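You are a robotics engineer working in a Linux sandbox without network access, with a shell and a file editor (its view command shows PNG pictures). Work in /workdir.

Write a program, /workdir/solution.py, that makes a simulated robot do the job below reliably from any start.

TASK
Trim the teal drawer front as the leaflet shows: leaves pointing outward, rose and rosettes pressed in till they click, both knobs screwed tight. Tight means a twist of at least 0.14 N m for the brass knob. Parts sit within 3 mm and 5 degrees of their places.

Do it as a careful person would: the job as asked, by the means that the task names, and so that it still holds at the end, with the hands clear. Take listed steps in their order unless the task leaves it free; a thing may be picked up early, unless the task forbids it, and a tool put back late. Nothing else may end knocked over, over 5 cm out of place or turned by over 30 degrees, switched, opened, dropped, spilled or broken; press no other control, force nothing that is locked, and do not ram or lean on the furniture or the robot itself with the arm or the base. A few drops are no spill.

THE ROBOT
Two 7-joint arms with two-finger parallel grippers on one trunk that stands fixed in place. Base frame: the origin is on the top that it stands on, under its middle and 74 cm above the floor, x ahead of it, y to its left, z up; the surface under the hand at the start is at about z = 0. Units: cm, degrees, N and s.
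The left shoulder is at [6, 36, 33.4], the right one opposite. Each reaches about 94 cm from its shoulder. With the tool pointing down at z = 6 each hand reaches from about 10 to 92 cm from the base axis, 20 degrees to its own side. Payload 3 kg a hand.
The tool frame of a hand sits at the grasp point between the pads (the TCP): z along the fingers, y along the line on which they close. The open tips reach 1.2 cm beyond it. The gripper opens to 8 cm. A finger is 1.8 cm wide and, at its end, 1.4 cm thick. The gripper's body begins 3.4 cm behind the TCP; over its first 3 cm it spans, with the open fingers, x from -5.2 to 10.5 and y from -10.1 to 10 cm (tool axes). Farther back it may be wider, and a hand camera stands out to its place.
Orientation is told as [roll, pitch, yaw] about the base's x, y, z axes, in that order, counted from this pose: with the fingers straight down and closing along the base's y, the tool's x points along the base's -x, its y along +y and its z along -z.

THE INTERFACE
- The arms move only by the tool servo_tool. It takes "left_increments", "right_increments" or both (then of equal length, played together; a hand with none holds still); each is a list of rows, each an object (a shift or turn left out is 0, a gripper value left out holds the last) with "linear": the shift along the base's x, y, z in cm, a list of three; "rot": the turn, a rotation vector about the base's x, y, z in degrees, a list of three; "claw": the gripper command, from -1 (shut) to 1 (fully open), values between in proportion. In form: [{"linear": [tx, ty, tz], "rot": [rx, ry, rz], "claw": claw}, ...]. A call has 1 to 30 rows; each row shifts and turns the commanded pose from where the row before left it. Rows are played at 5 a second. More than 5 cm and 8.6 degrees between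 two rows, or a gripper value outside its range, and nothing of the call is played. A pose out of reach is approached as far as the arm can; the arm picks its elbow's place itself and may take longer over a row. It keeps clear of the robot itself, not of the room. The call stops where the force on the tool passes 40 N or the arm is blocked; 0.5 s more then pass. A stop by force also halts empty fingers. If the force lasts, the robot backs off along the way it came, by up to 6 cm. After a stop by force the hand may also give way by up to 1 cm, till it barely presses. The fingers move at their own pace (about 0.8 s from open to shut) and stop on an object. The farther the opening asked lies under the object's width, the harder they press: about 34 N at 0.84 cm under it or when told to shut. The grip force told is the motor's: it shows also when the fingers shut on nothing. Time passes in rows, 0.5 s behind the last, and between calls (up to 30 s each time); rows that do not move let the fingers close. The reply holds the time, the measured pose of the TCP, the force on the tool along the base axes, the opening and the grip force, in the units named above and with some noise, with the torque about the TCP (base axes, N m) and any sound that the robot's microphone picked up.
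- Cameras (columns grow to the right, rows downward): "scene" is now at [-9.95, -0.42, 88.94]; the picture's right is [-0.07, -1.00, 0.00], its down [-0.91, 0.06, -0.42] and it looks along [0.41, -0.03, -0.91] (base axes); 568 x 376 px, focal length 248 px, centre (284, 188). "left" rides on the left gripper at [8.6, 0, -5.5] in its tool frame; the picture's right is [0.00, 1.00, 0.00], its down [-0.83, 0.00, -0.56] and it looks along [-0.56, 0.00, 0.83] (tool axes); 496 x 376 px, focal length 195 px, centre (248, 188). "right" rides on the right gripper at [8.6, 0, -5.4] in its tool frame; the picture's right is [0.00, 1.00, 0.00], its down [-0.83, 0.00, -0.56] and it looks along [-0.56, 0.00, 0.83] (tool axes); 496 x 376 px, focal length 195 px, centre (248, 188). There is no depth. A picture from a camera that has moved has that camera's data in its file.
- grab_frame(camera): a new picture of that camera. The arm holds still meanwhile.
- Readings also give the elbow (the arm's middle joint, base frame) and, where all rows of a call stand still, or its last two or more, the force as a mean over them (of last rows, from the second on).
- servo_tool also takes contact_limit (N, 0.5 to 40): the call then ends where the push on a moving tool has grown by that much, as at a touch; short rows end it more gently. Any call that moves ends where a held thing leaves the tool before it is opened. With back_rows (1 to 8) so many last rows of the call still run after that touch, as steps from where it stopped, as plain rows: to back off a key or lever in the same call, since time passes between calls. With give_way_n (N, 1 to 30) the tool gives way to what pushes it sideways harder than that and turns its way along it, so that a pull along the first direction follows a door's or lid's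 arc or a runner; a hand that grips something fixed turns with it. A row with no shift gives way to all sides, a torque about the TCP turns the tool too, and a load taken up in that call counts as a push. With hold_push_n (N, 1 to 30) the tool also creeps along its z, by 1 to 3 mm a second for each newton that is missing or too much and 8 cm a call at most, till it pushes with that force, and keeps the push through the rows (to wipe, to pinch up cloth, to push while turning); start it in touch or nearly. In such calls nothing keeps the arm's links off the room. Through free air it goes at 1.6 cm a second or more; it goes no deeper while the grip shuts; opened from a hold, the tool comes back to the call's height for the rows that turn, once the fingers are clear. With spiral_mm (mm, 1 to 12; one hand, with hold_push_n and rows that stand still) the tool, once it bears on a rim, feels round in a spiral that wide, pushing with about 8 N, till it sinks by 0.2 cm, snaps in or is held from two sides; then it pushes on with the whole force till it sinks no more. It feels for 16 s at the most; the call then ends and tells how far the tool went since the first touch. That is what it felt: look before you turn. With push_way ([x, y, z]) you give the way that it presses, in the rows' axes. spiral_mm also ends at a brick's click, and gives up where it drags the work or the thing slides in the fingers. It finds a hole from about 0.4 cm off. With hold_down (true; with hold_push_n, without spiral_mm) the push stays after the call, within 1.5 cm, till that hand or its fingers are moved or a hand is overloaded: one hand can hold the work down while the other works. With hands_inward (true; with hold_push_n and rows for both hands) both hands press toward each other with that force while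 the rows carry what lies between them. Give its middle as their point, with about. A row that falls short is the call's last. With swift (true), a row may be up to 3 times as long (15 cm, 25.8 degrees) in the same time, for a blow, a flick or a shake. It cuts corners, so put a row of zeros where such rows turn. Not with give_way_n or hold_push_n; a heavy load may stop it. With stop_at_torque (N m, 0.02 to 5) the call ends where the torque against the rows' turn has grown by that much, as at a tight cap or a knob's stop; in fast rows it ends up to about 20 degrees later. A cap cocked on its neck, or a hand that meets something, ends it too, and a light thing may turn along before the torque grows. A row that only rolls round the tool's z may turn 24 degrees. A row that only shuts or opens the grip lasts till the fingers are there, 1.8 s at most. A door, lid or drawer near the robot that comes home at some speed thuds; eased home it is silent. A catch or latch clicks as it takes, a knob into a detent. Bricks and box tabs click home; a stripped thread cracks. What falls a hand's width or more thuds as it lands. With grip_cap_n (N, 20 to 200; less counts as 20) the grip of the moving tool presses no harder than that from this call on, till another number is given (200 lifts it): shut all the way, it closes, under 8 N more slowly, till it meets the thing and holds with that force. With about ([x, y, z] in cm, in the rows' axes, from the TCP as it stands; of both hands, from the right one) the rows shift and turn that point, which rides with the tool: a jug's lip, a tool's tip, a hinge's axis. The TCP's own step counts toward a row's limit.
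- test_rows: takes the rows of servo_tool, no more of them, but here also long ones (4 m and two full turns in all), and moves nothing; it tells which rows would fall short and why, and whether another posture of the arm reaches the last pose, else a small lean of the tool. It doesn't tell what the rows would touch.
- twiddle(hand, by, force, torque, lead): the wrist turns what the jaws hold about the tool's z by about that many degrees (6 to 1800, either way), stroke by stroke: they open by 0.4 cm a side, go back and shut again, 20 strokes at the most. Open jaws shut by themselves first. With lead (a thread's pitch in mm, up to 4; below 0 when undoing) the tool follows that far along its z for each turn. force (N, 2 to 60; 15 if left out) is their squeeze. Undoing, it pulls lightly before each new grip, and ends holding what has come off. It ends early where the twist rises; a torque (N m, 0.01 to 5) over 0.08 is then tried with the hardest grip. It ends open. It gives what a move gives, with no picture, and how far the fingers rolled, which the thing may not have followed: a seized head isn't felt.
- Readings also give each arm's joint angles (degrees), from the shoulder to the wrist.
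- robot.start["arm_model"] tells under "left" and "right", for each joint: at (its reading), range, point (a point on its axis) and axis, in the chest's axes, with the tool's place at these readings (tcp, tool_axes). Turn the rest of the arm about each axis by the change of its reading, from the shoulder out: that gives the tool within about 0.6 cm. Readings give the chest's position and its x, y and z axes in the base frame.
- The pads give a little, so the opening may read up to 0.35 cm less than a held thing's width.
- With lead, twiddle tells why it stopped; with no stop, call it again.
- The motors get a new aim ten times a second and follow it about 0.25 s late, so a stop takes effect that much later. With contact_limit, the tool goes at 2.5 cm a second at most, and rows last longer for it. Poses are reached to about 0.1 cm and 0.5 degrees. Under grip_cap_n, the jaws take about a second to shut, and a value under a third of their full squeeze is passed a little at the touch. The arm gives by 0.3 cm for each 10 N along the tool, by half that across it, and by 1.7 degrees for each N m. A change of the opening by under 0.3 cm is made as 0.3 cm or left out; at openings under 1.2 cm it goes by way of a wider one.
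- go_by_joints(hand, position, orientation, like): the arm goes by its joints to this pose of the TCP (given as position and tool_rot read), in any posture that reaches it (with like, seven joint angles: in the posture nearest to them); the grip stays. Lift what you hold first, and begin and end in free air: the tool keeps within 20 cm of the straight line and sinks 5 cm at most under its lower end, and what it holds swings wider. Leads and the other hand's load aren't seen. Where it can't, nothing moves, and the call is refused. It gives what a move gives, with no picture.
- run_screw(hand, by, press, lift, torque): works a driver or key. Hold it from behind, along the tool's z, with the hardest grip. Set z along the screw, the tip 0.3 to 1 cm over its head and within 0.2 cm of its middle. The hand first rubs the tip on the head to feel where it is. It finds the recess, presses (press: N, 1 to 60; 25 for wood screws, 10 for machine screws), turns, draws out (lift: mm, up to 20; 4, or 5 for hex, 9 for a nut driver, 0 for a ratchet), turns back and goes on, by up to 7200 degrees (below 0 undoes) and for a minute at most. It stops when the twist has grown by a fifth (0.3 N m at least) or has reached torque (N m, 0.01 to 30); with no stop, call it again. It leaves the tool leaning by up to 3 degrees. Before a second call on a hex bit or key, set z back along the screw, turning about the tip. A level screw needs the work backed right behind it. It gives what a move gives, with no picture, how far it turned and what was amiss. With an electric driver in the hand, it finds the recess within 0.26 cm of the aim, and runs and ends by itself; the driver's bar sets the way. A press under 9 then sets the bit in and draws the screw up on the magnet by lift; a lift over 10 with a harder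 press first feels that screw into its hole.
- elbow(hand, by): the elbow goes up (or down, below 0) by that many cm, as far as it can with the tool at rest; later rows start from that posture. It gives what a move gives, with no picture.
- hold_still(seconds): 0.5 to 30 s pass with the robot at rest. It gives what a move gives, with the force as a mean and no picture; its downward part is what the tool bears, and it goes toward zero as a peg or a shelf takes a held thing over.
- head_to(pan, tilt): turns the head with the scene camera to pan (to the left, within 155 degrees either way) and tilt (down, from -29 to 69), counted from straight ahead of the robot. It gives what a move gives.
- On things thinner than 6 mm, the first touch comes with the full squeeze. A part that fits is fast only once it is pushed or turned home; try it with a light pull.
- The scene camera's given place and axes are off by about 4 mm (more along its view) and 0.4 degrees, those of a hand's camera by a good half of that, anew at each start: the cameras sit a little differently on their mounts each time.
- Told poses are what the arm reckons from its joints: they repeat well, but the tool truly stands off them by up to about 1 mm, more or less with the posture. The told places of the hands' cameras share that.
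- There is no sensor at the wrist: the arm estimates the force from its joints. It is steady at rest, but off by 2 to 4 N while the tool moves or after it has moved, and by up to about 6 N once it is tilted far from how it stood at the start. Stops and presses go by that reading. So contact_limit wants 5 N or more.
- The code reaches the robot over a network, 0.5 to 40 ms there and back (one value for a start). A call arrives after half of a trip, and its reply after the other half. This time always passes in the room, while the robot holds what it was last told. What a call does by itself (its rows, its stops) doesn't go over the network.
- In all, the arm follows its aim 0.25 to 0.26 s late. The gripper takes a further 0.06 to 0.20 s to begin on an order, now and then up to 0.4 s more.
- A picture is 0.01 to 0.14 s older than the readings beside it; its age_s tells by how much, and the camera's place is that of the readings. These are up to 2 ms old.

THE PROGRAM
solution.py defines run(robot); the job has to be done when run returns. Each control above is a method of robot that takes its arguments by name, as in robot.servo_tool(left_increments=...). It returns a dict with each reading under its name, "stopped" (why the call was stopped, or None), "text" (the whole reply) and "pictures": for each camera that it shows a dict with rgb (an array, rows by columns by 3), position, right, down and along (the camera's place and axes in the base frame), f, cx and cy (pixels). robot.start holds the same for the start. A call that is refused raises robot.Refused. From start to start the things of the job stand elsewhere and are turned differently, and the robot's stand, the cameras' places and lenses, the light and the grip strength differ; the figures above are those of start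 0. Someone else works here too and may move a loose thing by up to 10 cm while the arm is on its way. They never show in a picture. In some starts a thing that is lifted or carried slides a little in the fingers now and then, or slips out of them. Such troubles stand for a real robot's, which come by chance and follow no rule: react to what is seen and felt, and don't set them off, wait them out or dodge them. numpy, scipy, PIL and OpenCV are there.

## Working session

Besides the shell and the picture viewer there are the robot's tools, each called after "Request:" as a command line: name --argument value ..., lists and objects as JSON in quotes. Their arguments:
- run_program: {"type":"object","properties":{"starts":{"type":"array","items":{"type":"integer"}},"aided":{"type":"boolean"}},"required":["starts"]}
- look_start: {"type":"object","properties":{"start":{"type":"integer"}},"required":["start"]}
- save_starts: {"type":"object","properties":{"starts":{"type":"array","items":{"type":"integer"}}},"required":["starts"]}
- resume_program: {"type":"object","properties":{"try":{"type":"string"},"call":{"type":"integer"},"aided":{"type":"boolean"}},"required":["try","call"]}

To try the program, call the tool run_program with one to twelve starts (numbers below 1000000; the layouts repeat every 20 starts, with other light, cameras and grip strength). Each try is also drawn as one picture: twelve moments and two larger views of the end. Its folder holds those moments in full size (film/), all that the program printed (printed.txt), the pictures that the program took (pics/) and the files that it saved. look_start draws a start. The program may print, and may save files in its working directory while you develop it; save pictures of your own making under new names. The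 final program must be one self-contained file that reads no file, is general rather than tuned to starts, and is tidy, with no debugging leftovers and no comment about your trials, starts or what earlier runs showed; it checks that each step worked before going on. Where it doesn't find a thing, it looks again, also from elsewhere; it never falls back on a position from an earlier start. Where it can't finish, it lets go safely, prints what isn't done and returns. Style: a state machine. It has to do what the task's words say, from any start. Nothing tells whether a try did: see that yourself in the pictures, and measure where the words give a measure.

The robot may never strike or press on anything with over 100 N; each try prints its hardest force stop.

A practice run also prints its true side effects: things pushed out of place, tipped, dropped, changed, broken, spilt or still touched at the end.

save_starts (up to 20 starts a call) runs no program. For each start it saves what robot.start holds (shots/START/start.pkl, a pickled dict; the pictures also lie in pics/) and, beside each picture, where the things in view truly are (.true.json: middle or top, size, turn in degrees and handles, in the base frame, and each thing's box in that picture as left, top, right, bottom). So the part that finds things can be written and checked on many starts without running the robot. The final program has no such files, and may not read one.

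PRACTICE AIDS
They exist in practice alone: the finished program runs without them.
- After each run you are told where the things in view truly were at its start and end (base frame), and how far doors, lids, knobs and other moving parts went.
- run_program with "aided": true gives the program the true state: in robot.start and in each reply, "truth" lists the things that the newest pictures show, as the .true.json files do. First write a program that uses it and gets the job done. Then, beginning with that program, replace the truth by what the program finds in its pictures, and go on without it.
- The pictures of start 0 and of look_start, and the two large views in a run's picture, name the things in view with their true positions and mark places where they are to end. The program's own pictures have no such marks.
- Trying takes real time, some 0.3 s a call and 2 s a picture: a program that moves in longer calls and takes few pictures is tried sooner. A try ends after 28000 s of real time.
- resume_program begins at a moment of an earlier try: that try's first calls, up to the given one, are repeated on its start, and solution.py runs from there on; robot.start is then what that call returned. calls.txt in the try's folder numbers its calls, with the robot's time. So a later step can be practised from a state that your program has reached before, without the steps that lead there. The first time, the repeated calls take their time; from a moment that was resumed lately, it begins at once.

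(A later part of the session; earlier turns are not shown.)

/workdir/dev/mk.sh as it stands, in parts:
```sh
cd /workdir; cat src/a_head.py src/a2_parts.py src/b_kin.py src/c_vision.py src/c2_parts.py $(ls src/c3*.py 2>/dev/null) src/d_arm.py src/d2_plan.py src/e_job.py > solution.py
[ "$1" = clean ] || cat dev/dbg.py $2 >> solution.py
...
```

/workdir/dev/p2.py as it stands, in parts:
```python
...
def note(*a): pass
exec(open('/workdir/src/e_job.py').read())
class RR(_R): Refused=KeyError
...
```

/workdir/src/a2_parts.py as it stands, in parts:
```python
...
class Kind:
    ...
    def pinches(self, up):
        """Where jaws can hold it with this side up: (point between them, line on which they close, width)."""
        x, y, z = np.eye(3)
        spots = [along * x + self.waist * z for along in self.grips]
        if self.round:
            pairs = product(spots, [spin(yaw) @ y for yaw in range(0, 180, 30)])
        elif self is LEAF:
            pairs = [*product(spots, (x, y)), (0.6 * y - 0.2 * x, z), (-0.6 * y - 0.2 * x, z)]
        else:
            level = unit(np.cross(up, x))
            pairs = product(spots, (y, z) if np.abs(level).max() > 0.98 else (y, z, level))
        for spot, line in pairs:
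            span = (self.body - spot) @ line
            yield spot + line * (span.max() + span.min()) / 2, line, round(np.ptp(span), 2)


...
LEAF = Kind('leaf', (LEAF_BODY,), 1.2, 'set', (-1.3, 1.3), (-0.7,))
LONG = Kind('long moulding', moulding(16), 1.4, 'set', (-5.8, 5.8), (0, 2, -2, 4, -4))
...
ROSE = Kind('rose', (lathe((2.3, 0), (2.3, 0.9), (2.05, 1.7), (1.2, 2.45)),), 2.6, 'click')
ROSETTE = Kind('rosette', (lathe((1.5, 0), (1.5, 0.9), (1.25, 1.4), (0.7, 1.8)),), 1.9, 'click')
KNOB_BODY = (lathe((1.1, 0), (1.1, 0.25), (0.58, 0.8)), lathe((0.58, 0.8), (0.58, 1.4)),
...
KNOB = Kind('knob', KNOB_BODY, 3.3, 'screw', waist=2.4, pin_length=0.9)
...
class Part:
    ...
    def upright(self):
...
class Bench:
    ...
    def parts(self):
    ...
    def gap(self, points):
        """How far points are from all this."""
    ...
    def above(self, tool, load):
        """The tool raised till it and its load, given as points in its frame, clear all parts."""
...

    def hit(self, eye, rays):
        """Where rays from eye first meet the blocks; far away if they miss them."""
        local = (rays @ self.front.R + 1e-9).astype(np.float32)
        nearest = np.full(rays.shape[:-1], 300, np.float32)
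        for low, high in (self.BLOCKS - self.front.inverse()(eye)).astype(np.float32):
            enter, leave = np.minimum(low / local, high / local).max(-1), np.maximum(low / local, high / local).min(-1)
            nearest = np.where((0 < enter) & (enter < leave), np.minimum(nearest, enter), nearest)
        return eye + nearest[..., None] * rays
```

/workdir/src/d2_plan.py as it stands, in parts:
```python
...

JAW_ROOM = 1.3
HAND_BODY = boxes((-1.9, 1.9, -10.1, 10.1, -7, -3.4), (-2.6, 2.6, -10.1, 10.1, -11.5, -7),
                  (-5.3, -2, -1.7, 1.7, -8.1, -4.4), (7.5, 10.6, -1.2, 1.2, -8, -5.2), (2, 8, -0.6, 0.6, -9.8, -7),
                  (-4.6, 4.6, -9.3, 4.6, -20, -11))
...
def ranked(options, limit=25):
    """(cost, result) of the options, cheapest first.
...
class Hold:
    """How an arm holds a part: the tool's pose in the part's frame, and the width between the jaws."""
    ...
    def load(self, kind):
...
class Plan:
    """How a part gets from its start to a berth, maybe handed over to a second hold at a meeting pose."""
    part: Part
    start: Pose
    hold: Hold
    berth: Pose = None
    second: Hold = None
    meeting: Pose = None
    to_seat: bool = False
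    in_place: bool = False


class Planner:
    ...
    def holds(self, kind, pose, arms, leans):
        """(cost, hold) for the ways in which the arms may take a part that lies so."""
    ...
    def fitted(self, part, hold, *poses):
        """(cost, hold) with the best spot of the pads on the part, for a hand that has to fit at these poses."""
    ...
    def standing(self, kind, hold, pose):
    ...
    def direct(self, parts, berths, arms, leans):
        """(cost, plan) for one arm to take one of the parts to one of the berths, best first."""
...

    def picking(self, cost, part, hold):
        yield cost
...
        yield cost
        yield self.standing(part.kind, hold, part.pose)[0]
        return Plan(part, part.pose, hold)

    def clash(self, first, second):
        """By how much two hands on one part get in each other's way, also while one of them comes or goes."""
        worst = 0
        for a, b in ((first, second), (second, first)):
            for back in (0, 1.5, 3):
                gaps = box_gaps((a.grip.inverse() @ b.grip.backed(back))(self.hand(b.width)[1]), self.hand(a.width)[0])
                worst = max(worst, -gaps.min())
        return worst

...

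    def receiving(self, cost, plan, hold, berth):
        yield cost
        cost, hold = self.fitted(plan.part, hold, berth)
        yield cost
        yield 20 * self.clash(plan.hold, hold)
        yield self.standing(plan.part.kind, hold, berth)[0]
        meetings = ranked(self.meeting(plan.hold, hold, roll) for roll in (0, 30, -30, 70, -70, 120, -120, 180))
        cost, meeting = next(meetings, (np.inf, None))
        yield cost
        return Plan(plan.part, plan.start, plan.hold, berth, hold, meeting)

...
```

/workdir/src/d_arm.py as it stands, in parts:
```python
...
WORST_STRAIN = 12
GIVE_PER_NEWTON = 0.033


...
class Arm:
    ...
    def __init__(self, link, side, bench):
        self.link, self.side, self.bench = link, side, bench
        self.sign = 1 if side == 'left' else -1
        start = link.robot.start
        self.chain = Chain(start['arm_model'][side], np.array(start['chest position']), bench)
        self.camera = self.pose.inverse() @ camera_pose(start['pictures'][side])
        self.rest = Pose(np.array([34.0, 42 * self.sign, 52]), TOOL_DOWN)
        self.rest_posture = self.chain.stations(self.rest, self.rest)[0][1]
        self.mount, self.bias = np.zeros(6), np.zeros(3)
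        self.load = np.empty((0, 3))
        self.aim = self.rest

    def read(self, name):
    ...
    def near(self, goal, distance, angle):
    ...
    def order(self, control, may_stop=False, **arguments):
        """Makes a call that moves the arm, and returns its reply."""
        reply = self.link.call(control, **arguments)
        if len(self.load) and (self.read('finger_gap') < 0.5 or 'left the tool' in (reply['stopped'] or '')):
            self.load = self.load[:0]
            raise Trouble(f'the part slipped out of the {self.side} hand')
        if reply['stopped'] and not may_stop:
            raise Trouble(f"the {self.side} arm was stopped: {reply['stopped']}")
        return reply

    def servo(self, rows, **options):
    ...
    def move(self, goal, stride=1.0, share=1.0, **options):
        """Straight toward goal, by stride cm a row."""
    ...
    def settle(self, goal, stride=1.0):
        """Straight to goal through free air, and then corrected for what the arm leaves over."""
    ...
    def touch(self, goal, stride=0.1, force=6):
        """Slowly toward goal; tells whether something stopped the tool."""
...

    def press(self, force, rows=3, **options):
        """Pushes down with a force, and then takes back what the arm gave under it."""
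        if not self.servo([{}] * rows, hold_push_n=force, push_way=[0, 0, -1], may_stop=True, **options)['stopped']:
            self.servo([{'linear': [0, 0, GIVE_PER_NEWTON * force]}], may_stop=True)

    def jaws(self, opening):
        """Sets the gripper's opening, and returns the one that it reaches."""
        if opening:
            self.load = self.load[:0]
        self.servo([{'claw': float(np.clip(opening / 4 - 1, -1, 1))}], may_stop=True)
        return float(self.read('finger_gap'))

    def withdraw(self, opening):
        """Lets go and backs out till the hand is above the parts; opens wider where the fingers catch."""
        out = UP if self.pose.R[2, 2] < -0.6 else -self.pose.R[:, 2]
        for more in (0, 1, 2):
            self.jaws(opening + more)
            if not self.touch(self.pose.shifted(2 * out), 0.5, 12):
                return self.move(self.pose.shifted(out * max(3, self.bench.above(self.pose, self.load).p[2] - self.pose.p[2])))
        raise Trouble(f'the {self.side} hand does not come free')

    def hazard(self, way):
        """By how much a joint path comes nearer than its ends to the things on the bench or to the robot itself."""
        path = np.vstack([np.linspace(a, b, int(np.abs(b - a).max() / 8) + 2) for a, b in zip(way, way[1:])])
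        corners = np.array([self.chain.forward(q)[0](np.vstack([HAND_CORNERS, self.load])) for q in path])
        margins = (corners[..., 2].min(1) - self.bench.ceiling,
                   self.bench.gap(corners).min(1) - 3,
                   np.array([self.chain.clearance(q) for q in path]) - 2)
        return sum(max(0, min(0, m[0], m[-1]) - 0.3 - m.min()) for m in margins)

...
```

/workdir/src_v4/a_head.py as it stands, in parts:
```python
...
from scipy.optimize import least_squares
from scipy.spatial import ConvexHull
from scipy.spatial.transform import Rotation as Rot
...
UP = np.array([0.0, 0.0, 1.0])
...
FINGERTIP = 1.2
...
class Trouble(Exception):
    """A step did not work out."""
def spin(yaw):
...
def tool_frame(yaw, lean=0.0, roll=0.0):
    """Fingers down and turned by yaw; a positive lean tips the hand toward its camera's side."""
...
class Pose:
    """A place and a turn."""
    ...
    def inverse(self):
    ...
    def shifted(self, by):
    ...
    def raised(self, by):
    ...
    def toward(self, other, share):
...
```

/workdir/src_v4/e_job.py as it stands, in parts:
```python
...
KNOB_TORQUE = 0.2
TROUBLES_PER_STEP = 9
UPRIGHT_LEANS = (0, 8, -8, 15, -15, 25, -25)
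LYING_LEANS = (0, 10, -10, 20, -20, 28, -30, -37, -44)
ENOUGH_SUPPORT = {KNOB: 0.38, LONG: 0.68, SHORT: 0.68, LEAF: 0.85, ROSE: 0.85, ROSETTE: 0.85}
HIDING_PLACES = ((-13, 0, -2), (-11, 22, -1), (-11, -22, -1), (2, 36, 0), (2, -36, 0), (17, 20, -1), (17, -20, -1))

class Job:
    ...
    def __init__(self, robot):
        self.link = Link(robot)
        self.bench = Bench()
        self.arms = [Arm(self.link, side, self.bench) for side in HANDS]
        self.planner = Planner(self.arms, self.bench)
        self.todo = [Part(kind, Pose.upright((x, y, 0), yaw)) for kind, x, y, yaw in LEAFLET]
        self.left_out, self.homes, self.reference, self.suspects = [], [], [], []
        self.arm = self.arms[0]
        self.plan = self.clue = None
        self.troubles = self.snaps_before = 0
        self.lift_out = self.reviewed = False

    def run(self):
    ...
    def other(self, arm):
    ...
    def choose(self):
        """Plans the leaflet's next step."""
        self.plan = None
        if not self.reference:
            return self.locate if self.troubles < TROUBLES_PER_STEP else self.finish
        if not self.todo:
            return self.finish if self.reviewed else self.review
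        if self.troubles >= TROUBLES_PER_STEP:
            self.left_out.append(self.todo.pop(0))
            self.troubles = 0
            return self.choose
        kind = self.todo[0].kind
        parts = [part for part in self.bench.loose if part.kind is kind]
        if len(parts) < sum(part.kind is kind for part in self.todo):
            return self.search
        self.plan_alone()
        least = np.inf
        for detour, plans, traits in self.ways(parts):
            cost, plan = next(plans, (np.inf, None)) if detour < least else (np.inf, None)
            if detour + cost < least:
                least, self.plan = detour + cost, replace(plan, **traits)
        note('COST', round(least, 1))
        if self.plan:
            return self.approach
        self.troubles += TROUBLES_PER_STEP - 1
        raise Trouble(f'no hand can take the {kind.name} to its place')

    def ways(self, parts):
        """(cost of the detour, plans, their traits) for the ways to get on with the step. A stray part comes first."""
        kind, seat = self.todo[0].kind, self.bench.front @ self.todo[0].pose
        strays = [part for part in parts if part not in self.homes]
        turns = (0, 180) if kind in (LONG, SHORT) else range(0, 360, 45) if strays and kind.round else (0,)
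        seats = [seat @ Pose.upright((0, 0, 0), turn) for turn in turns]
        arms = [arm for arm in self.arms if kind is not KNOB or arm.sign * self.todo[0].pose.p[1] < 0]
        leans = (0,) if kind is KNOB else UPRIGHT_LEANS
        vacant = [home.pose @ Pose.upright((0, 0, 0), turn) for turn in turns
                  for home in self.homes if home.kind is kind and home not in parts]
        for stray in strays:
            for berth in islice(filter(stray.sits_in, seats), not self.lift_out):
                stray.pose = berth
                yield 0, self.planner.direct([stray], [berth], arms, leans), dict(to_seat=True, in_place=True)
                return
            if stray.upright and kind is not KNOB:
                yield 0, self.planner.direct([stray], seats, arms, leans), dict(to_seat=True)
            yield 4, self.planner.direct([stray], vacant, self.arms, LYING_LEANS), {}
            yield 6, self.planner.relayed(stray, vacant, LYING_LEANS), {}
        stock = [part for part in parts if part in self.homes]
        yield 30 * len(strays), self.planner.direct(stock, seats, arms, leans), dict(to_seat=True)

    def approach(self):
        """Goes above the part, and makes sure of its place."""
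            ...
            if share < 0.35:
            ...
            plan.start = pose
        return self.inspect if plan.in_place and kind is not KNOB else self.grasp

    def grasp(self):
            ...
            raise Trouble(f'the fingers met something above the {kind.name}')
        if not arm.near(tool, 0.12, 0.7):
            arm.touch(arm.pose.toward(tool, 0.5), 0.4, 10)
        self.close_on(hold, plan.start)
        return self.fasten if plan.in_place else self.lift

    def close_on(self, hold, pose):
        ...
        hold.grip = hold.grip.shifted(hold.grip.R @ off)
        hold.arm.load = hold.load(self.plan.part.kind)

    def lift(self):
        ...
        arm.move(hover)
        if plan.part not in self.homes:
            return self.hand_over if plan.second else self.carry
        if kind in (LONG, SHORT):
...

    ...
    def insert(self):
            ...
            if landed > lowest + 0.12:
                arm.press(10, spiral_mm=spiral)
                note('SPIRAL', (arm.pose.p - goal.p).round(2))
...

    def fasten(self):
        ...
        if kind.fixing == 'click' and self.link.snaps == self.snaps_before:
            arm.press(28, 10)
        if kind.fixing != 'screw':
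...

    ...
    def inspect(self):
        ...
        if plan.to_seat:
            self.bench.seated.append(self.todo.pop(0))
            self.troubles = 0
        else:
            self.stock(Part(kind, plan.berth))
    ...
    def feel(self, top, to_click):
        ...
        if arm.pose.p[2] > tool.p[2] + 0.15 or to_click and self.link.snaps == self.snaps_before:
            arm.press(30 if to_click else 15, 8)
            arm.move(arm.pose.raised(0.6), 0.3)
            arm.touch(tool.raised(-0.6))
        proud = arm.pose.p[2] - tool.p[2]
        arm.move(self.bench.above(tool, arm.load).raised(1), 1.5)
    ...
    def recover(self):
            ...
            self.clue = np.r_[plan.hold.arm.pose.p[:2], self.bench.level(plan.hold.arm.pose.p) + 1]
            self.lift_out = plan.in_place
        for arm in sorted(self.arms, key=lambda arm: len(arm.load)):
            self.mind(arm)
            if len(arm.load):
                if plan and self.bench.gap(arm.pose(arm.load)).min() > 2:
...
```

View /workdir/v/a.png

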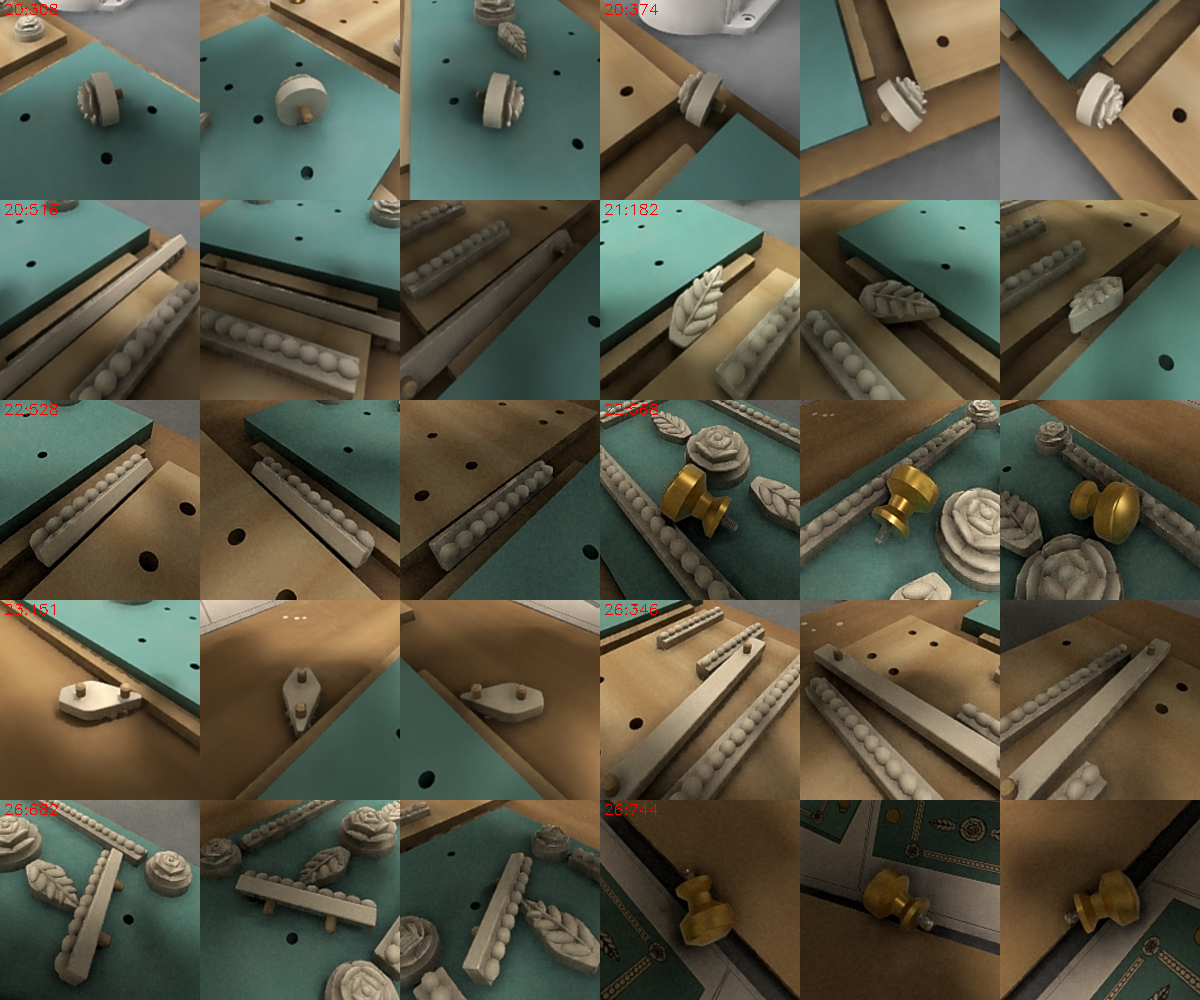

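```bash
cd /workdir && python3 - <<'E'
def sub(s,a,b,n=1):
    assert s.count(a)>=1,a
    return s.replace(a,b)
p='src/a2_parts.py'; s=open(p).read()
s=sub(s,"pairs = product(spots, [spin(yaw) @ y for yaw in range(0, 180, 30)])","pairs = product(spots, [spin(yaw) @ y for yaw in range(0, 180, 30)] + [z])")
s=sub(s,"span = (self.body - spot) @ line","span = ((self.corners if self.round else self.body) - spot) @ line")
s=sub(s,"2.6, 'click')","2.6, 'click', waist=0.6)"); s=sub(s,"1.9, 'click')","1.9, 'click', waist=0.6)")
s=sub(s,"(0, 2, -2, 4, -4))","(0, 2, -2, 4, -4, 7.3, -7.3))")
s=sub(s,'''    def hit(self, eye, rays):''','''    def room(self, part, pose):
        """How far a part at this pose is from the blocks, and from the other parts."""
        shell = pose(part.kind.shell)
        others = np.vstack([other.pose(other.kind.shell) for other in self.parts if other is not part])
        return np.array([self.gap(shell).min(), KDTree(others).query(shell)[0].min()])

    def hit(self, eye, rays):''')
open(p,'w').write(s)
p='src/a_head.py'; s=open(p).read()
s=sub(s,"import ConvexHull","import ConvexHull, KDTree")
open(p,'w').write(s)

p='src/d_arm.py'; s=open(p).read()
s=sub(s,"GIVE_PER_NEWTON = 0.033\n","")
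a=s.index("    def press(self"); b=s.index("    def jaws(")
s=s[:a]+'''    def press(self, force):
        """Pushes down on what the tool touches, till that pushes back with this force."""
        self.touch(self.pose.raised(-2), 0.1, force)

    def spiral(self, millimetres):
        """Feels round for a hole under the held part's pin."""
        self.servo([{}] * 3, hold_push_n=10, push_way=[0, 0, -1], spiral_mm=millimetres, may_stop=True)

'''+s[b:]
s=sub(s,"(self.read('finger_gap') < 0.5 or","(self.read('finger_gap') < self.gripped - 0.6 or")
s=sub(s,"self.load = np.empty((0, 3))\n","self.load, self.gripped = np.empty((0, 3)), 0.0\n")
a=s.index("    def withdraw(self"); b=s.index("    def hazard(")
s=s[:a]+'''    def withdraw(self, opening):
        """Lets go, and backs out till the hand is above the parts."""
        out = UP if self.pose.R[2, 2] < -0.6 else -self.pose.R[:, 2]
        self.jaws(opening)
        if self.touch(self.pose.shifted(2 * out), 0.5, 15):
            raise Trouble(f'the {self.side} hand does not come free')
        self.move(self.pose.shifted(out * max(3, self.bench.above(self.pose, self.load).p[2] - self.pose.p[2])))

'''+s[b:]
open(p,'w').write(s)

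p='src/d2_plan.py'; s=open(p).read()
s=sub(s,"JAW_ROOM = 1.3\n","JAW_ROOM = 1.3\nSHUT = -JAW_ROOM\n")
s=sub(s,"    in_place: bool = False\n","    in_place: bool = False\n    to_open: bool = False\n")
a=s.index("    def picking(self"); b=s.index("    def clash(")
s=s[:a]+s[b:]
a=s.index("    def receiving(self")
s=s[:a]+'''    def receiving(self, first, part, cost, hold, berth):
        yield cost
        yield 20 * self.clash(first, hold)
        yield self.standing(part.kind, hold, berth)[0]
        meetings = ranked(self.meeting(first, hold, roll) for roll in (0, 30, -30, 70, -70, 120, -120, 180))
        cost, meeting = next(meetings, (np.inf, None))
        yield cost
        return Plan(part, part.pose, first, berth, hold, meeting)

    def passing(self, cost, part, hold, seconds):
        yield cost
        cost, hold = self.fitted(part, hold, part.pose)
        yield cost
        yield self.standing(part.kind, hold, part.pose)[0]
        options = (self.receiving(hold, part, *second) for second in seconds if second[1].arm is not hold.arm)
        cost, plan = next(ranked(options, 10), (np.inf, None))
        yield cost
        return plan

    def relayed(self, part, berths, leans):
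        """(cost, plan) for one arm to pick a part up as it lies, and the other to take it over and set it upright."""
        seconds = []
        for berth in berths:
            for cost, hold in self.holds(part.kind, berth, self.arms[:1], (0, 15, -15, 25, -25)):
                crowding, hold = self.fitted(part, hold, berth)
                seconds += [(cost + crowding, replace(hold, arm=arm), berth) for arm in self.arms]
        firsts = self.holds(part.kind, part.pose, self.arms, leans)
        yield from ranked(self.passing(cost, part, hold, seconds) for cost, hold in firsts)

    def fingering(self, part, way, arm, yaw):
        """The option of setting the shut fingertips on a part's top, and following it through these poses."""
        shell = part.pose(part.kind.shell)
        top = shell[np.argmax(shell[:, 2] - 0.3 * np.linalg.norm(shell - part.centre, axis=1))]
        hold = Hold(arm, part.pose.inverse() @ Pose(top + FINGERTIP * UP, tool_frame(yaw)), SHUT)
        yield 15 * max(self.crowding(part, pose, hold)[0] for pose in way)
        yield self.standing(part.kind, hold, way[0])[0]
        yield self.standing(part.kind, hold, way[-1])[0]
        return Plan(part, part.pose, hold, way[-1])

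    def dragging(self, part, shift):
        way = [part.pose.shifted(share * shift) for share in np.linspace(0, 1, 7)]
        room = np.minimum([self.bench.room(part, pose) for pose in way], [0, 0.4])
        yield 0.15 * np.linalg.norm(shift) + 10 * np.maximum(room[0] - room.min(0) - 0.1, 0).sum()
        end = way[-1].raised(-max(0, self.bench.room(part, way[-1])[0]))
        costs = [cost + self.fitted(part, hold, end)[0] for cost, hold in self.holds(part.kind, end, self.arms[:1], (0, 30, -30))]
        yield np.mean(sorted(costs)[:4]) - 1.5 if costs else 4
        options = (self.fingering(part, way, arm, yaw) for arm in self.arms for yaw in range(0, 360, 45))
        cost, plan = next(ranked(options), (np.inf, None))
        yield cost
        return plan

    def dragged(self, part):
        """(cost, plan) for pulling a part to a place with more room round it."""
        headings = [self.bench.front.yaw + turn for turn in range(0, 360, 30)] + [part.pose.yaw, part.pose.yaw + 180]
        yield from ranked(self.dragging(part, length * spin(heading)[:, 0]) for heading in headings for length in (2.5, 4.5, 7, 10))
'''
open(p,'w').write(s)

p='src/e_job.py'; s=open(p).read()
s=sub(s,"TROUBLES_PER_STEP = 9","TROUBLES_PER_STEP = 12\nPATIENCE = 14")
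s=sub(s,"HIDING_PLACES =","CLEARINGS = ((16.5, 7, -1.8), (16.5, -7, -1.8))\nHIDING_PLACES =")
s=sub(s,"        self.troubles = self.snaps_before = 0\n","        self.troubles = self.snaps_before = 0\n        self.patience = PATIENCE\n")
s=sub(s,"range(0, 360, 45) if strays","range(0, 360, 60) if strays")
s=sub(s,"""        vacant = [home.pose @ Pose.upright((0, 0, 0), turn) for turn in turns
                  for home in self.homes if home.kind is kind and home not in parts]
""","""        vacant = [home for home in self.homes if home.kind is kind and home not in parts][-2:]
        vacant = [home.pose @ Pose.upright((0, 0, 0), turn) for home in vacant for turn in turns]
""")
s=sub(s,"""            yield 6, self.planner.relayed(stray, vacant, LYING_LEANS), {}
""","""            yield 6, self.planner.relayed(stray, vacant, LYING_LEANS), {}
            yield self.patience, self.planner.direct([stray], self.clearings(stray), self.arms, LYING_LEANS), dict(to_open=True)
            yield self.patience + 1, self.planner.dragged(stray), dict(to_open=True)
""")
s=sub(s,"    def approach(self):",'''    def clearings(self, part):
        """Poses in which a part can lie as it does now, but on the open board."""
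        for spot, turn in product(self.bench.front(CLEARINGS), range(0, 360, 60)):
            pose = Pose(spot, spin(turn) @ part.pose.R)
            pose = pose.raised(spot[2] - pose(part.kind.corners)[:, 2].min())
            if self.bench.room(part, pose)[0] > -0.05:
                yield pose

    def approach(self):''')
s=sub(s,"self.clearings(stray), self.arms","list(self.clearings(stray)), self.arms")
s=sub(s,"""        return self.inspect if plan.in_place and kind is not KNOB else self.grasp
""","""        if hold.width == SHUT:
            return self.drag
        return self.inspect if plan.in_place and kind is not KNOB else self.grasp

    def drag(self):
        \"\"\"Pulls a part that the fingers cannot get round into the open, by its top.\"\"\"
        plan, arm = self.plan, self.arm
        tool = plan.start @ plan.hold.grip
        arm.settle(tool.raised(1))
        if arm.touch(tool.raised(-0.5)):
            arm.move(arm.pose.raised(-0.22))
            arm.touch(arm.pose.shifted(plan.berth.p - plan.start.p), 0.4, 22)
        return self.recover
""")
s=sub(s,"""        if not arm.near(tool, 0.12, 0.7):
            arm.touch(arm.pose.toward(tool, 0.5), 0.4, 10)
""","""        if not arm.near(tool, 0.12, 0.7):
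            arm.touch(arm.pose.toward(tool, 0.5), 0.4, 10)
        if arm.read('contact_force')[2] > 6:
            arm.move(arm.pose.raised(0.15))
""")
s=sub(s,"        hold.arm.load = hold.load(self.plan.part.kind)\n","        hold.arm.load, hold.arm.gripped = hold.load(self.plan.part.kind), gap\n")
s=sub(s,"""        if plan.part not in self.homes:
            return self.hand_over""","""        if plan.to_open:
            plan.start = plan.berth
            return self.recover
        if plan.part not in self.homes:
            return self.hand_over""")
s=sub(s,"arm.press(10, spiral_mm=spiral)","arm.spiral(spiral)")
s=sub(s,"arm.press(28, 10)","arm.press(24)")
s=sub(s,"""            arm.press(30 if to_click else 15, 8)
            arm.move(arm.pose.raised(0.6), 0.3)
            arm.touch(tool.raised(-0.6))
""","""            arm.press(30 if to_click else 15)
""")
s=sub(s,"""            self.bench.seated.append(self.todo.pop(0))
            self.troubles = 0
""","""            self.bench.seated.append(self.todo.pop(0))
            self.troubles, self.patience = 0, PATIENCE
""")
s=sub(s,"""            self.left_out.append(self.todo.pop(0))
            self.troubles = 0
""","""            self.left_out.append(self.todo.pop(0))
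            self.troubles, self.patience = 0, PATIENCE
""")
s=sub(s,"""            self.lift_out = plan.in_place
""","""            self.lift_out = plan.in_place
            self.patience += 5 if plan.to_open else -2
            self.troubles += plan.to_open
""")
open(p,'w').write(s)
E
sed -n '/def recover/,/return self.choose/p' src/e_job.py
```

```text
    def recover(self):
        """Gets the hands clear, putting a held part back first. The part that was in work then counts as lost."""
        plan, self.plan = self.plan, None
        if plan:
            self.planner.failures.append((self.arm, self.arm.aim))
            self.bench.loose.remove(plan.part)
            self.clue = np.r_[plan.hold.arm.pose.p[:2], self.bench.level(plan.hold.arm.pose.p) + 1]
            self.lift_out = plan.in_place
            self.patience += 5 if plan.to_open else -2
            self.troubles += plan.to_open
        for arm in sorted(self.arms, key=lambda arm: len(arm.load)):
            self.mind(arm)
            if len(arm.load):
                if plan and self.bench.gap(arm.pose(arm.load)).min() > 2:
                    self.travel(arm, plan.hold.hover(plan.part.kind, plan.start), plan.start @ plan.hold.grip)
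                arm.touch(arm.pose.raised(-arm.pose.p[2]), 0.4, 8)
            if not arm.near(arm.rest, 3, 10):
                gap = arm.read('finger_gap')
                arm.withdraw(gap + 1.2 * (gap > 0.5 and arm.read('finger_force') > 5))
        return self.choose
```

```bash
cd /workdir; ls; wc -l src/*; cat src/a_head.py src/a2_parts.py src/b_kin.py
```

```text
dev
pics
runs
shots
solution.py
src
src_v1
src_v2
src_v3
src_v4
start0
v
  177 src/a2_parts.py
  100 src/a_head.py
  123 src/b_kin.py
  104 src/c2_parts.py
  162 src/c3_lying.py
  152 src/c_vision.py
  220 src/d2_plan.py
  200 src/d_arm.py
  490 src/e_job.py
 1728 total
"""Trims the teal drawer front with a rose, two leaves, four rosettes, four mouldings and two knobs.

Lengths are in cm, angles in degrees, forces in N; places are in the robot's base frame unless noted.
"""

import heapq
from contextlib import suppress
from dataclasses import dataclass, replace
from itertools import islice, product

import cv2
import numpy as np
from scipy.optimize import least_squares
from scipy.spatial import ConvexHull, KDTree
from scipy.spatial.transform import Rotation as Rot

HANDS = ('left', 'right')
UP = np.array([0.0, 0.0, 1.0])
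TOOL_DOWN = np.diag([-1.0, 1.0, -1.0])
FINGERTIP = 1.2
HAND_CORNERS = np.array([(0, 0, FINGERTIP), (10.6, 1.2, -5.2), (10.6, -1.2, -5.2), (10.6, 0, -8), (-5.3, 0, -4.4),
                         *product((1.9, -1.9), (10.1, -10.1), (-3.4, -11.5)), (0, -8, -18)])
MAST = (np.zeros(3), np.array([-8.0, 0, 90]), 5)

FRONT_SIZE = np.array([17.4, 36.0])
FRONT_HEIGHT = 3.3
TRAY_DEPTH = 0.6
CARRY_HEIGHT = 4.3
HOLES = np.array([(0, 0)] + [(x, s * y) for s in (1, -1) for x, y in (
    (0, 4.3), (0, 6.9), (1.8, 10), (-1.8, 10), (6, 5.8), (-6, 5.8), (6, 10), (-6, 10), (0, 15.2))])


class Trouble(Exception):
    """A step did not work out."""


def spin(yaw):
    return Rot.from_euler('z', yaw, degrees=True).as_matrix()


def turned(rotation_vector):
    return Rot.from_rotvec(rotation_vector, degrees=True).as_matrix()


def tool_frame(yaw, lean=0.0, roll=0.0):
    """Fingers down and turned by yaw; a positive lean tips the hand toward its camera's side."""
    return Rot.from_euler('ZXY', [yaw, roll, -lean], degrees=True).as_matrix() @ TOOL_DOWN


def unit(vector):
    return vector / np.linalg.norm(vector, axis=-1, keepdims=True)


def wrap(angle, period=360.0):
    return (angle + period / 2) % period - period / 2


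def floats(values):
    return [float(v) for v in values]


@dataclass
class Pose:
    """A place and a turn."""
    p: np.ndarray
    R: np.ndarray

    @staticmethod
    def upright(p, yaw):
        return Pose(np.array(p, float), spin(yaw))

    @property
    def yaw(self):
        return float(np.degrees(np.arctan2(self.R[1, 0], self.R[0, 0])))

    def __call__(self, points):
        return self.p + np.asarray(points, float) @ self.R.T

    def __matmul__(self, other):
        return Pose(self(other.p), self.R @ other.R)

    def inverse(self):
        return Pose(-self.p @ self.R, self.R.T)

    def shifted(self, by):
        return Pose(self.p + by, self.R)

    def raised(self, by):
        return self.shifted(by * UP)

    def turn_to(self, other):
        return Rot.from_matrix(other.R @ self.R.T).as_rotvec(degrees=True)

    def toward(self, other, share):
        return Pose(self.p + share * (other.p - self.p), turned(share * self.turn_to(other)) @ self.R)

    def backed(self, by):
        return self.shifted(-by * self.R[:, 2])


# ---------------------------------------------------------------- the parts and their places

def lathe(*rings):
    """Points of a round body, from (radius, height) pairs."""
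    angles = np.radians(np.arange(0, 360, 10))
    return np.array([(r * np.cos(a), r * np.sin(a), z) for r, z in rings for a in angles])


def mirrored(*points):
    return np.array([(x, side * y, z) for x, y, z in points for side in (1, -1)])


def moulding(length):
    """A bar, and the row of beads on it."""
    ends = (length / 2, -length / 2)
    beads = lathe(*[(0.38, end - np.sign(end) * 0.25) for end in ends], *[(0.15, end) for end in ends])[::3, ::-1]
    return mirrored(*product(ends, [0.7], (0, 0.9))), beads + 0.98 * UP


def sample_surface(piece, density):
    """Points spread evenly over a convex body, and the outward normals there."""
    hull = ConvexHull(piece)
    normals = hull.equations[:, :3]
    order = np.lexsort((np.arctan2(normals[:, 1], normals[:, 0]), normals[:, 2].round(2)))
    a, b, c = np.moveaxis(piece[hull.simplices[order]], 1, 0)
    areas = np.cumsum(np.linalg.norm(np.cross(b - a, c - a), axis=1)) / 2
    faces = np.searchsorted(areas, np.arange(0.5 / density, areas[-1], 1 / density))
    u, v = (np.arange(len(faces))[:, None] * step % 1 for step in (0.7549, 0.5698))
    return a[faces] + np.sqrt(u) * ((1 - v) * (b - a)[faces] + v * (c - a)[faces]), normals[order][faces]


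@dataclass(eq=False)
class Kind:
    """A sort of part. Its frame lies in its foot, midway between its pins, with x along it."""
    name: str
    pieces: tuple
    height: float
    fixing: str
    pins: tuple = (0,)
    grips: tuple = (0,)
    waist: float = 0.45
    pin_length: float = 0.8

    def __post_init__(self):
        self.body = np.vstack(self.pieces)
        self.length, self.width, _ = np.ptp(self.body, axis=0)
        self.round = len(self.pins) == 1
        self.pin_roots = np.outer(self.pins, [1.0, 0, 0])
        self.pin_bodies = [root + lathe((0.25, 0), (0.25, -self.pin_length))[::4] for root in self.pin_roots]
        self.shell = np.vstack([self.body, *self.pin_bodies] + [sample_surface(piece, 4)[0] for piece in self.pieces])
        self.corners = self.shell[ConvexHull(self.shell).vertices]

    def pinches(self, up):
        """Where jaws can hold it with this side up: (point between them, line on which they close, width)."""
        x, y, z = np.eye(3)
        spots = [along * x + self.waist * z for along in self.grips]
        if self.round:
            pairs = product(spots, [spin(yaw) @ y for yaw in range(0, 180, 30)] + [z])
        elif self is LEAF:
            pairs = [*product(spots, (x, y)), (0.6 * y - 0.2 * x, z), (-0.6 * y - 0.2 * x, z)]
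        else:
            level = unit(np.cross(up, x))
            pairs = product(spots, (y, z) if np.abs(level).max() > 0.98 else (y, z, level))
        for spot, line in pairs:
            span = ((self.corners if self.round else self.body) - spot) @ line
            yield spot + line * (span.max() + span.min()) / 2, line, round(np.ptp(span), 2)


LEAF_RIM = ((2.2, 0.12), (1.0, 0.6), (-0.4, 1.1), (-0.9, 1.15), (-2.7, 0.5))
LEAF_BODY = mirrored(*[(x, y, z) for x, y in LEAF_RIM for z in (0, 0.8)], (1, 0.4, 1.05), (-1.4, 0.6, 1.1))
LEAF = Kind('leaf', (LEAF_BODY,), 1.2, 'set', (-1.3, 1.3), (-0.7,))
LONG = Kind('long moulding', moulding(16), 1.4, 'set', (-5.8, 5.8), (0, 2, -2, 4, -4, 7.3, -7.3))
SHORT = Kind('short moulding', moulding(8), 1.4, 'set', (-1.8, 1.8), (0, 1.9, -1.9, 3.2, -3.2))
ROSE = Kind('rose', (lathe((2.3, 0), (2.3, 0.9), (2.05, 1.7), (1.2, 2.45)),), 2.6, 'click', waist=0.6)
ROSETTE = Kind('rosette', (lathe((1.5, 0), (1.5, 0.9), (1.25, 1.4), (0.7, 1.8)),), 1.9, 'click', waist=0.6)
KNOB_BODY = (lathe((1.1, 0), (1.1, 0.25), (0.58, 0.8)), lathe((0.58, 0.8), (0.58, 1.4)),
             lathe((0.58, 1.4), (1.5, 1.95), (1.5, 2.95), (0.8, 3.22)))
KNOB = Kind('knob', KNOB_BODY, 3.3, 'screw', waist=2.4, pin_length=0.9)
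CAST_KINDS = (LEAF, LONG, SHORT, ROSE, ROSETTE)

# The leaflet's steps in their order: kind, place on the front (x across it, y along it) and turn.
LEAFLET = ((ROSE, 0, 0, 0), (LEAF, 0, -5.6, -90), (LEAF, 0, 5.6, 90),
           (ROSETTE, -6, 10, 0), (ROSETTE, -6, -10, 0), (ROSETTE, 6, 10, 0), (ROSETTE, 6, -10, 0),
           (LONG, -6, 0, 90), (LONG, 6, 0, 90), (SHORT, 0, -10, 0), (SHORT, 0, 10, 0),
           (KNOB, 0, 15.2, 0), (KNOB, 0, -15.2, 0))


@dataclass(eq=False)
class Part:
    kind: Kind
    pose: Pose

    @property
    def centre(self):
        return self.pose(self.kind.height / 2 * UP)

    @property
    def upright(self):
        return self.pose.R[2, 2] > 0.99

    def sits_in(self, berth):
        """Whether the pins are in the holes that they take at this pose."""
        off = self.pose(self.kind.pin_roots) - berth(self.kind.pin_roots)
        return self.pose.R[2, 2] > 0.97 and (np.abs(off) < [0.45, 0.45, self.kind.pin_length - 0.3]).all()

    def distance(self, points):
        """How far points lie outside the part's footprint, seen from above."""
        reach = (self.kind.length - self.kind.width) / 2
        middle = (self.kind.body[:, 0].max() + self.kind.body[:, 0].min()) / 2
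        ends = self.pose([(middle - reach, 0, 0), (middle + reach, 0, 0)])[:, :2]
        return segment_distance(np.atleast_2d(points)[:, :2], *ends) - self.kind.width / 2


def boxes(*spans):
    """Lower and upper corners, from the ranges of x, y and z."""
    return np.array(spans, float).reshape(-1, 3, 2).transpose(0, 2, 1)


def box_gaps(points, corners):
    """Signed distances of points from boxes; the result's first axis runs over the boxes."""
    middles, sizes = corners.mean(1).T, np.ptp(corners, axis=1).T
    beyond = np.abs(points.reshape(-1, len(middles)).T[:, None].copy() - middles[..., None]) - sizes[..., None] / 2
    gaps = np.sqrt((np.maximum(beyond, 0) ** 2).sum(0)) + np.minimum(beyond.max(0), 0)
    return gaps.reshape(len(corners), *points.shape[:-1])


class Bench:
    """The drawer front, the parts, and what stands round the front in its frame: table, board, trays, rails, leaflet."""

    BLOCKS = boxes((-99, 99, -99, 99, -99, -FRONT_HEIGHT), (-11, 24, -43, 43, -99, -1.8),
                   (-6, 13.5, 21, 41.2, -99, -TRAY_DEPTH), (-8, 12.2, -40.7, -21.5, -99, -TRAY_DEPTH),
                   (-9.7, 9.7, -12.5, 12.5, -99, -0.7), (-6, 6, -19.2, 19.2, -99, -0.7), (-8.7, 8.7, -18, 18, -99, 0))
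    LEAFLET_FRAME = Pose(np.array([25, 0, -FRONT_HEIGHT]), turned([0, 27, 0]))
    LEAFLET_BOX = boxes((-0.5, 15, -24, 24, -2, 30))

    def __init__(self):
        self.front = Pose.upright((28, 0, FRONT_HEIGHT), 0)
        self.loose, self.seated = [], []

    @property
    def parts(self):
        return self.loose + [Part(part.kind, self.front @ part.pose) for part in self.seated]

    @property
    def ceiling(self):
        """The height above which things can be carried about."""
        return max([self.front.p[2] + CARRY_HEIGHT] + [part.centre[2] + 2.4 for part in self.loose])

    def gap(self, points):
        """How far points are from all this."""
        local = self.front.inverse()(points)
        leaflet = box_gaps(self.LEAFLET_FRAME.inverse()(local), self.LEAFLET_BOX)[0]
        return np.minimum(box_gaps(local, self.BLOCKS).min(0), leaflet)

    def above(self, tool, load):
        """The tool raised till it and its load, given as points in its frame, clear all parts."""
        return tool.raised(self.ceiling - tool(np.vstack([HAND_CORNERS, load]))[:, 2].min())

    def level(self, point):
        """Height of the surface under a point."""
        under = box_gaps(self.front.inverse()(point)[:2], self.BLOCKS[..., :2]) < 0
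        return self.front.p[2] + self.BLOCKS[under, 1, 2].max(initial=-FRONT_HEIGHT)

    def room(self, part, pose):
        """How far a part at this pose is from the blocks, and from the other parts."""
        shell = pose(part.kind.shell)
        others = np.vstack([other.pose(other.kind.shell) for other in self.parts if other is not part])
        return np.array([self.gap(shell).min(), KDTree(others).query(shell)[0].min()])

    def hit(self, eye, rays):
        """Where rays from eye first meet the blocks; far away if they miss them."""
        local = (rays @ self.front.R + 1e-9).astype(np.float32)
        nearest = np.full(rays.shape[:-1], 300, np.float32)
        for low, high in (self.BLOCKS - self.front.inverse()(eye)).astype(np.float32):
            enter, leave = np.minimum(low / local, high / local).max(-1), np.maximum(low / local, high / local).min(-1)
            nearest = np.where((0 < enter) & (enter < leave), np.minimum(nearest, enter), nearest)
        return eye + nearest[..., None] * rays
# ---------------------------------------------------------------- the arm's model

def segment_distance(points, a, b):
    t = np.clip((points - a) @ (b - a) / max((b - a) @ (b - a), 1e-9), 0, 1)
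    return np.linalg.norm(points - a - t[:, None] * (b - a), axis=1)


class Chain:
    """Kinematics of one arm, for choosing postures and joint paths."""

    JOINT_MARGINS = np.array([12, 10, 12, 4, 5, 4, 10.0])
    SEEDS = ((20, 0, 125, 0, 35), (15, -45, 155, -145, -20), (15, 45, 155, 145, -20), (20, 0, 130, 0, 105),
             (20, 0, 130, 80, 80), (20, 0, 130, -80, 80), (30, 0, 110, 145, 45), (30, 0, 110, -145, 45))

    def __init__(self, model, chest, bench):
        self.at = np.array(model['at'], float)
        self.low, self.high = np.array(model['range'], float).T
        self.points = np.array(model['point']) + chest
        self.axes = unit(np.array(model['axis'], float))
        self.cross = np.array([np.cross(np.eye(3), a) for a in self.axes])
        self.cross_squared = self.cross @ self.cross
        self.tool = Pose(np.array(model['tcp']) + chest, Rot.from_matrix(np.array(model['tool_axes']).T).as_matrix())
        self.shoulder = self.points[0]
        self.obstacles, self.bench = [MAST], bench

    def forward(self, q):
        """The tool's pose, and a point on each joint's axis with that axis."""
        angles = np.radians(q - self.at)[:, None, None]
        turns = np.eye(3) + np.sin(angles) * self.cross + (1 - np.cos(angles)) * self.cross_squared
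        R, t = np.eye(3), np.zeros(3)
        points, axes = np.empty((7, 3)), np.empty((7, 3))
        for i in range(7):
            points[i], axes[i] = R @ self.points[i] + t, R @ self.axes[i]
            R = R @ turns[i]
            t = points[i] - R @ self.points[i]
        return Pose(t, R) @ self.tool, points, axes

    def jacobian(self, q):
        tool, joints, axes = self.forward(q)
        return tool, np.vstack([np.cross(axes, tool.p - joints).T, 20 * axes.T])

    def limbs(self, q):
        """Capsules (two ends and a radius) round column, shoulder, upper arm, elbow, forearm and wrist."""
        tool, joints, axes = self.forward(q)
        shoulder, upper, elbow, wrist = joints[[0, 2, 3, 4]]
        return [(shoulder * [1, 1, 0], shoulder, 7), (shoulder - 6.5 * axes[1], shoulder + 6.5 * axes[1], 6.5),
                (shoulder, upper, 6), (elbow - 6 * axes[3], elbow + 6 * axes[3], 6.5), (elbow, wrist, 7),
                (tool(-24 * UP), tool(-12 * UP), 5.5)]

    def clearance(self, q):
        """Least gap from hand and forearm to the arm's own root and the obstacles, and from its wrist to the bench."""
        tool, joints, axes = self.forward(q)
        elbow, wrist = joints[[3, 4]]
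        forearm = unit(elbow - wrist)
        balls = np.vstack([tool(HAND_CORNERS), tool(np.outer([-8, -16, -24], UP)),
                           wrist - 8.5 * axes[5] + np.outer([0, 7, 14], forearm), wrist + 6 * axes[5], elbow])
        radii = np.r_[np.full(len(HAND_CORNERS), 1.0), np.full(3, 5.5), np.full(4, 4.5), 10]
        gaps = [(segment_distance(balls, a, b) - radius - radii)[:-1] for a, b, radius in self.limbs(q)[:3]]
        gaps += [segment_distance(balls, a, b) - radius - radii for a, b, radius in self.obstacles]
        gaps.append(self.bench.gap(balls[-7:]) - radii[-7:] - 1.5)
        return min(gap.min() for gap in gaps)

    def strain(self, q):
        """Cost of a posture: near its joints' ends, a singularity or an obstacle, or with the elbow swung out."""
        ends = (np.exp((self.low - q) / self.JOINT_MARGINS) + np.exp((q - self.high) / self.JOINT_MARGINS)).sum()
        swung = 1e-5 * q[2] ** 2 + (q[1] * np.sin(np.radians(q[2])) / 45) ** 2
        stiffness = np.linalg.svd(self.jacobian(q)[1], compute_uv=False)[-1]
        return 3 * ends + swung + (3 / (stiffness + 0.3)) ** 2 + np.exp(min(5, (2.7 - self.clearance(q)) / 1.2))

    def solve(self, goal, seed, easing=0):
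        """Joint angles near seed for a tool pose, eased along the self-motion; None if out of reach."""
        q = np.clip(seed, self.low + 1, self.high - 1)
        stride = 6.0
        for _ in range(40 + 3 * easing):
            tool, jacobian = self.jacobian(q)
            error = np.r_[goal.p - tool.p, 20 * np.radians(tool.turn_to(goal))]
            size = np.linalg.norm(error)
            damped = jacobian @ jacobian.T + (0.01 + 0.3 * size) * np.eye(6)
            step = np.degrees(jacobian.T @ np.linalg.solve(damped, error))
            step /= max(1, np.abs(step).max() / 15)
            if size < 0.3 and easing and stride > 1:
                easing -= 1
                free = np.linalg.svd(jacobian)[2][6] * stride
                best = min((0, 1, -1), key=lambda way: self.strain(q + step + way * free))
                step += best * free
                stride *= 1 if best else 0.5
            elif size < 0.01:
                return q
            q = np.clip(q + step, self.low + 0.5, self.high - 0.5)
        return None

    def follow(self, q, *goals):
        """The postures of straight moves from posture q through the goals; none if the arm falls short."""
        path = [q]
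        for goal in goals:
            start = self.forward(path[-1])[0]
            count = int(max(np.linalg.norm(goal.p - start.p) / 2.5, np.linalg.norm(start.turn_to(goal)) / 10)) + 1
            for step in range(1, count + 1):
                path.append(self.solve(start.toward(goal, step / count), path[-1]))
                if path[-1] is None or np.abs(path[-1] - path[-2]).max() > 25:
                    return []
        return path

    def effort(self, path):
        return max(map(self.strain, path), default=np.inf)

    def stations(self, hover, work):
        """(strain, posture) at hover, best first, for an arm that is to go straight on to work."""
        offset = work(-20 * UP) - self.shoulder
        bearing = np.degrees(np.arctan2(offset[1], offset[0])) * self.axes[0][2]
        seeds = [np.array([bearing - twist, lean, twist, *rest, 0.0]) for lean, twist, *rest in self.SEEDS]
        found = []
        for seed in sorted(seeds, key=lambda q: -self.forward(q)[0].R[:, 2] @ work.R[:, 2])[:3]:
            tool, _, axes = self.forward(seed)
            middle = (self.low[6] + self.high[6]) / 2
            seed[6] = middle + wrap(tool.turn_to(work) @ axes[6] - middle)
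            q = self.solve(hover.toward(work, 0.5), seed, easing=25)
            if q is not None and not (abs(q[4]) > 90 and q[1] < 0):
                path = self.follow(q, work, hover)
                found += [(self.effort(path), path[-1])] if path else []
        return sorted(found, key=lambda station: station[0])
```

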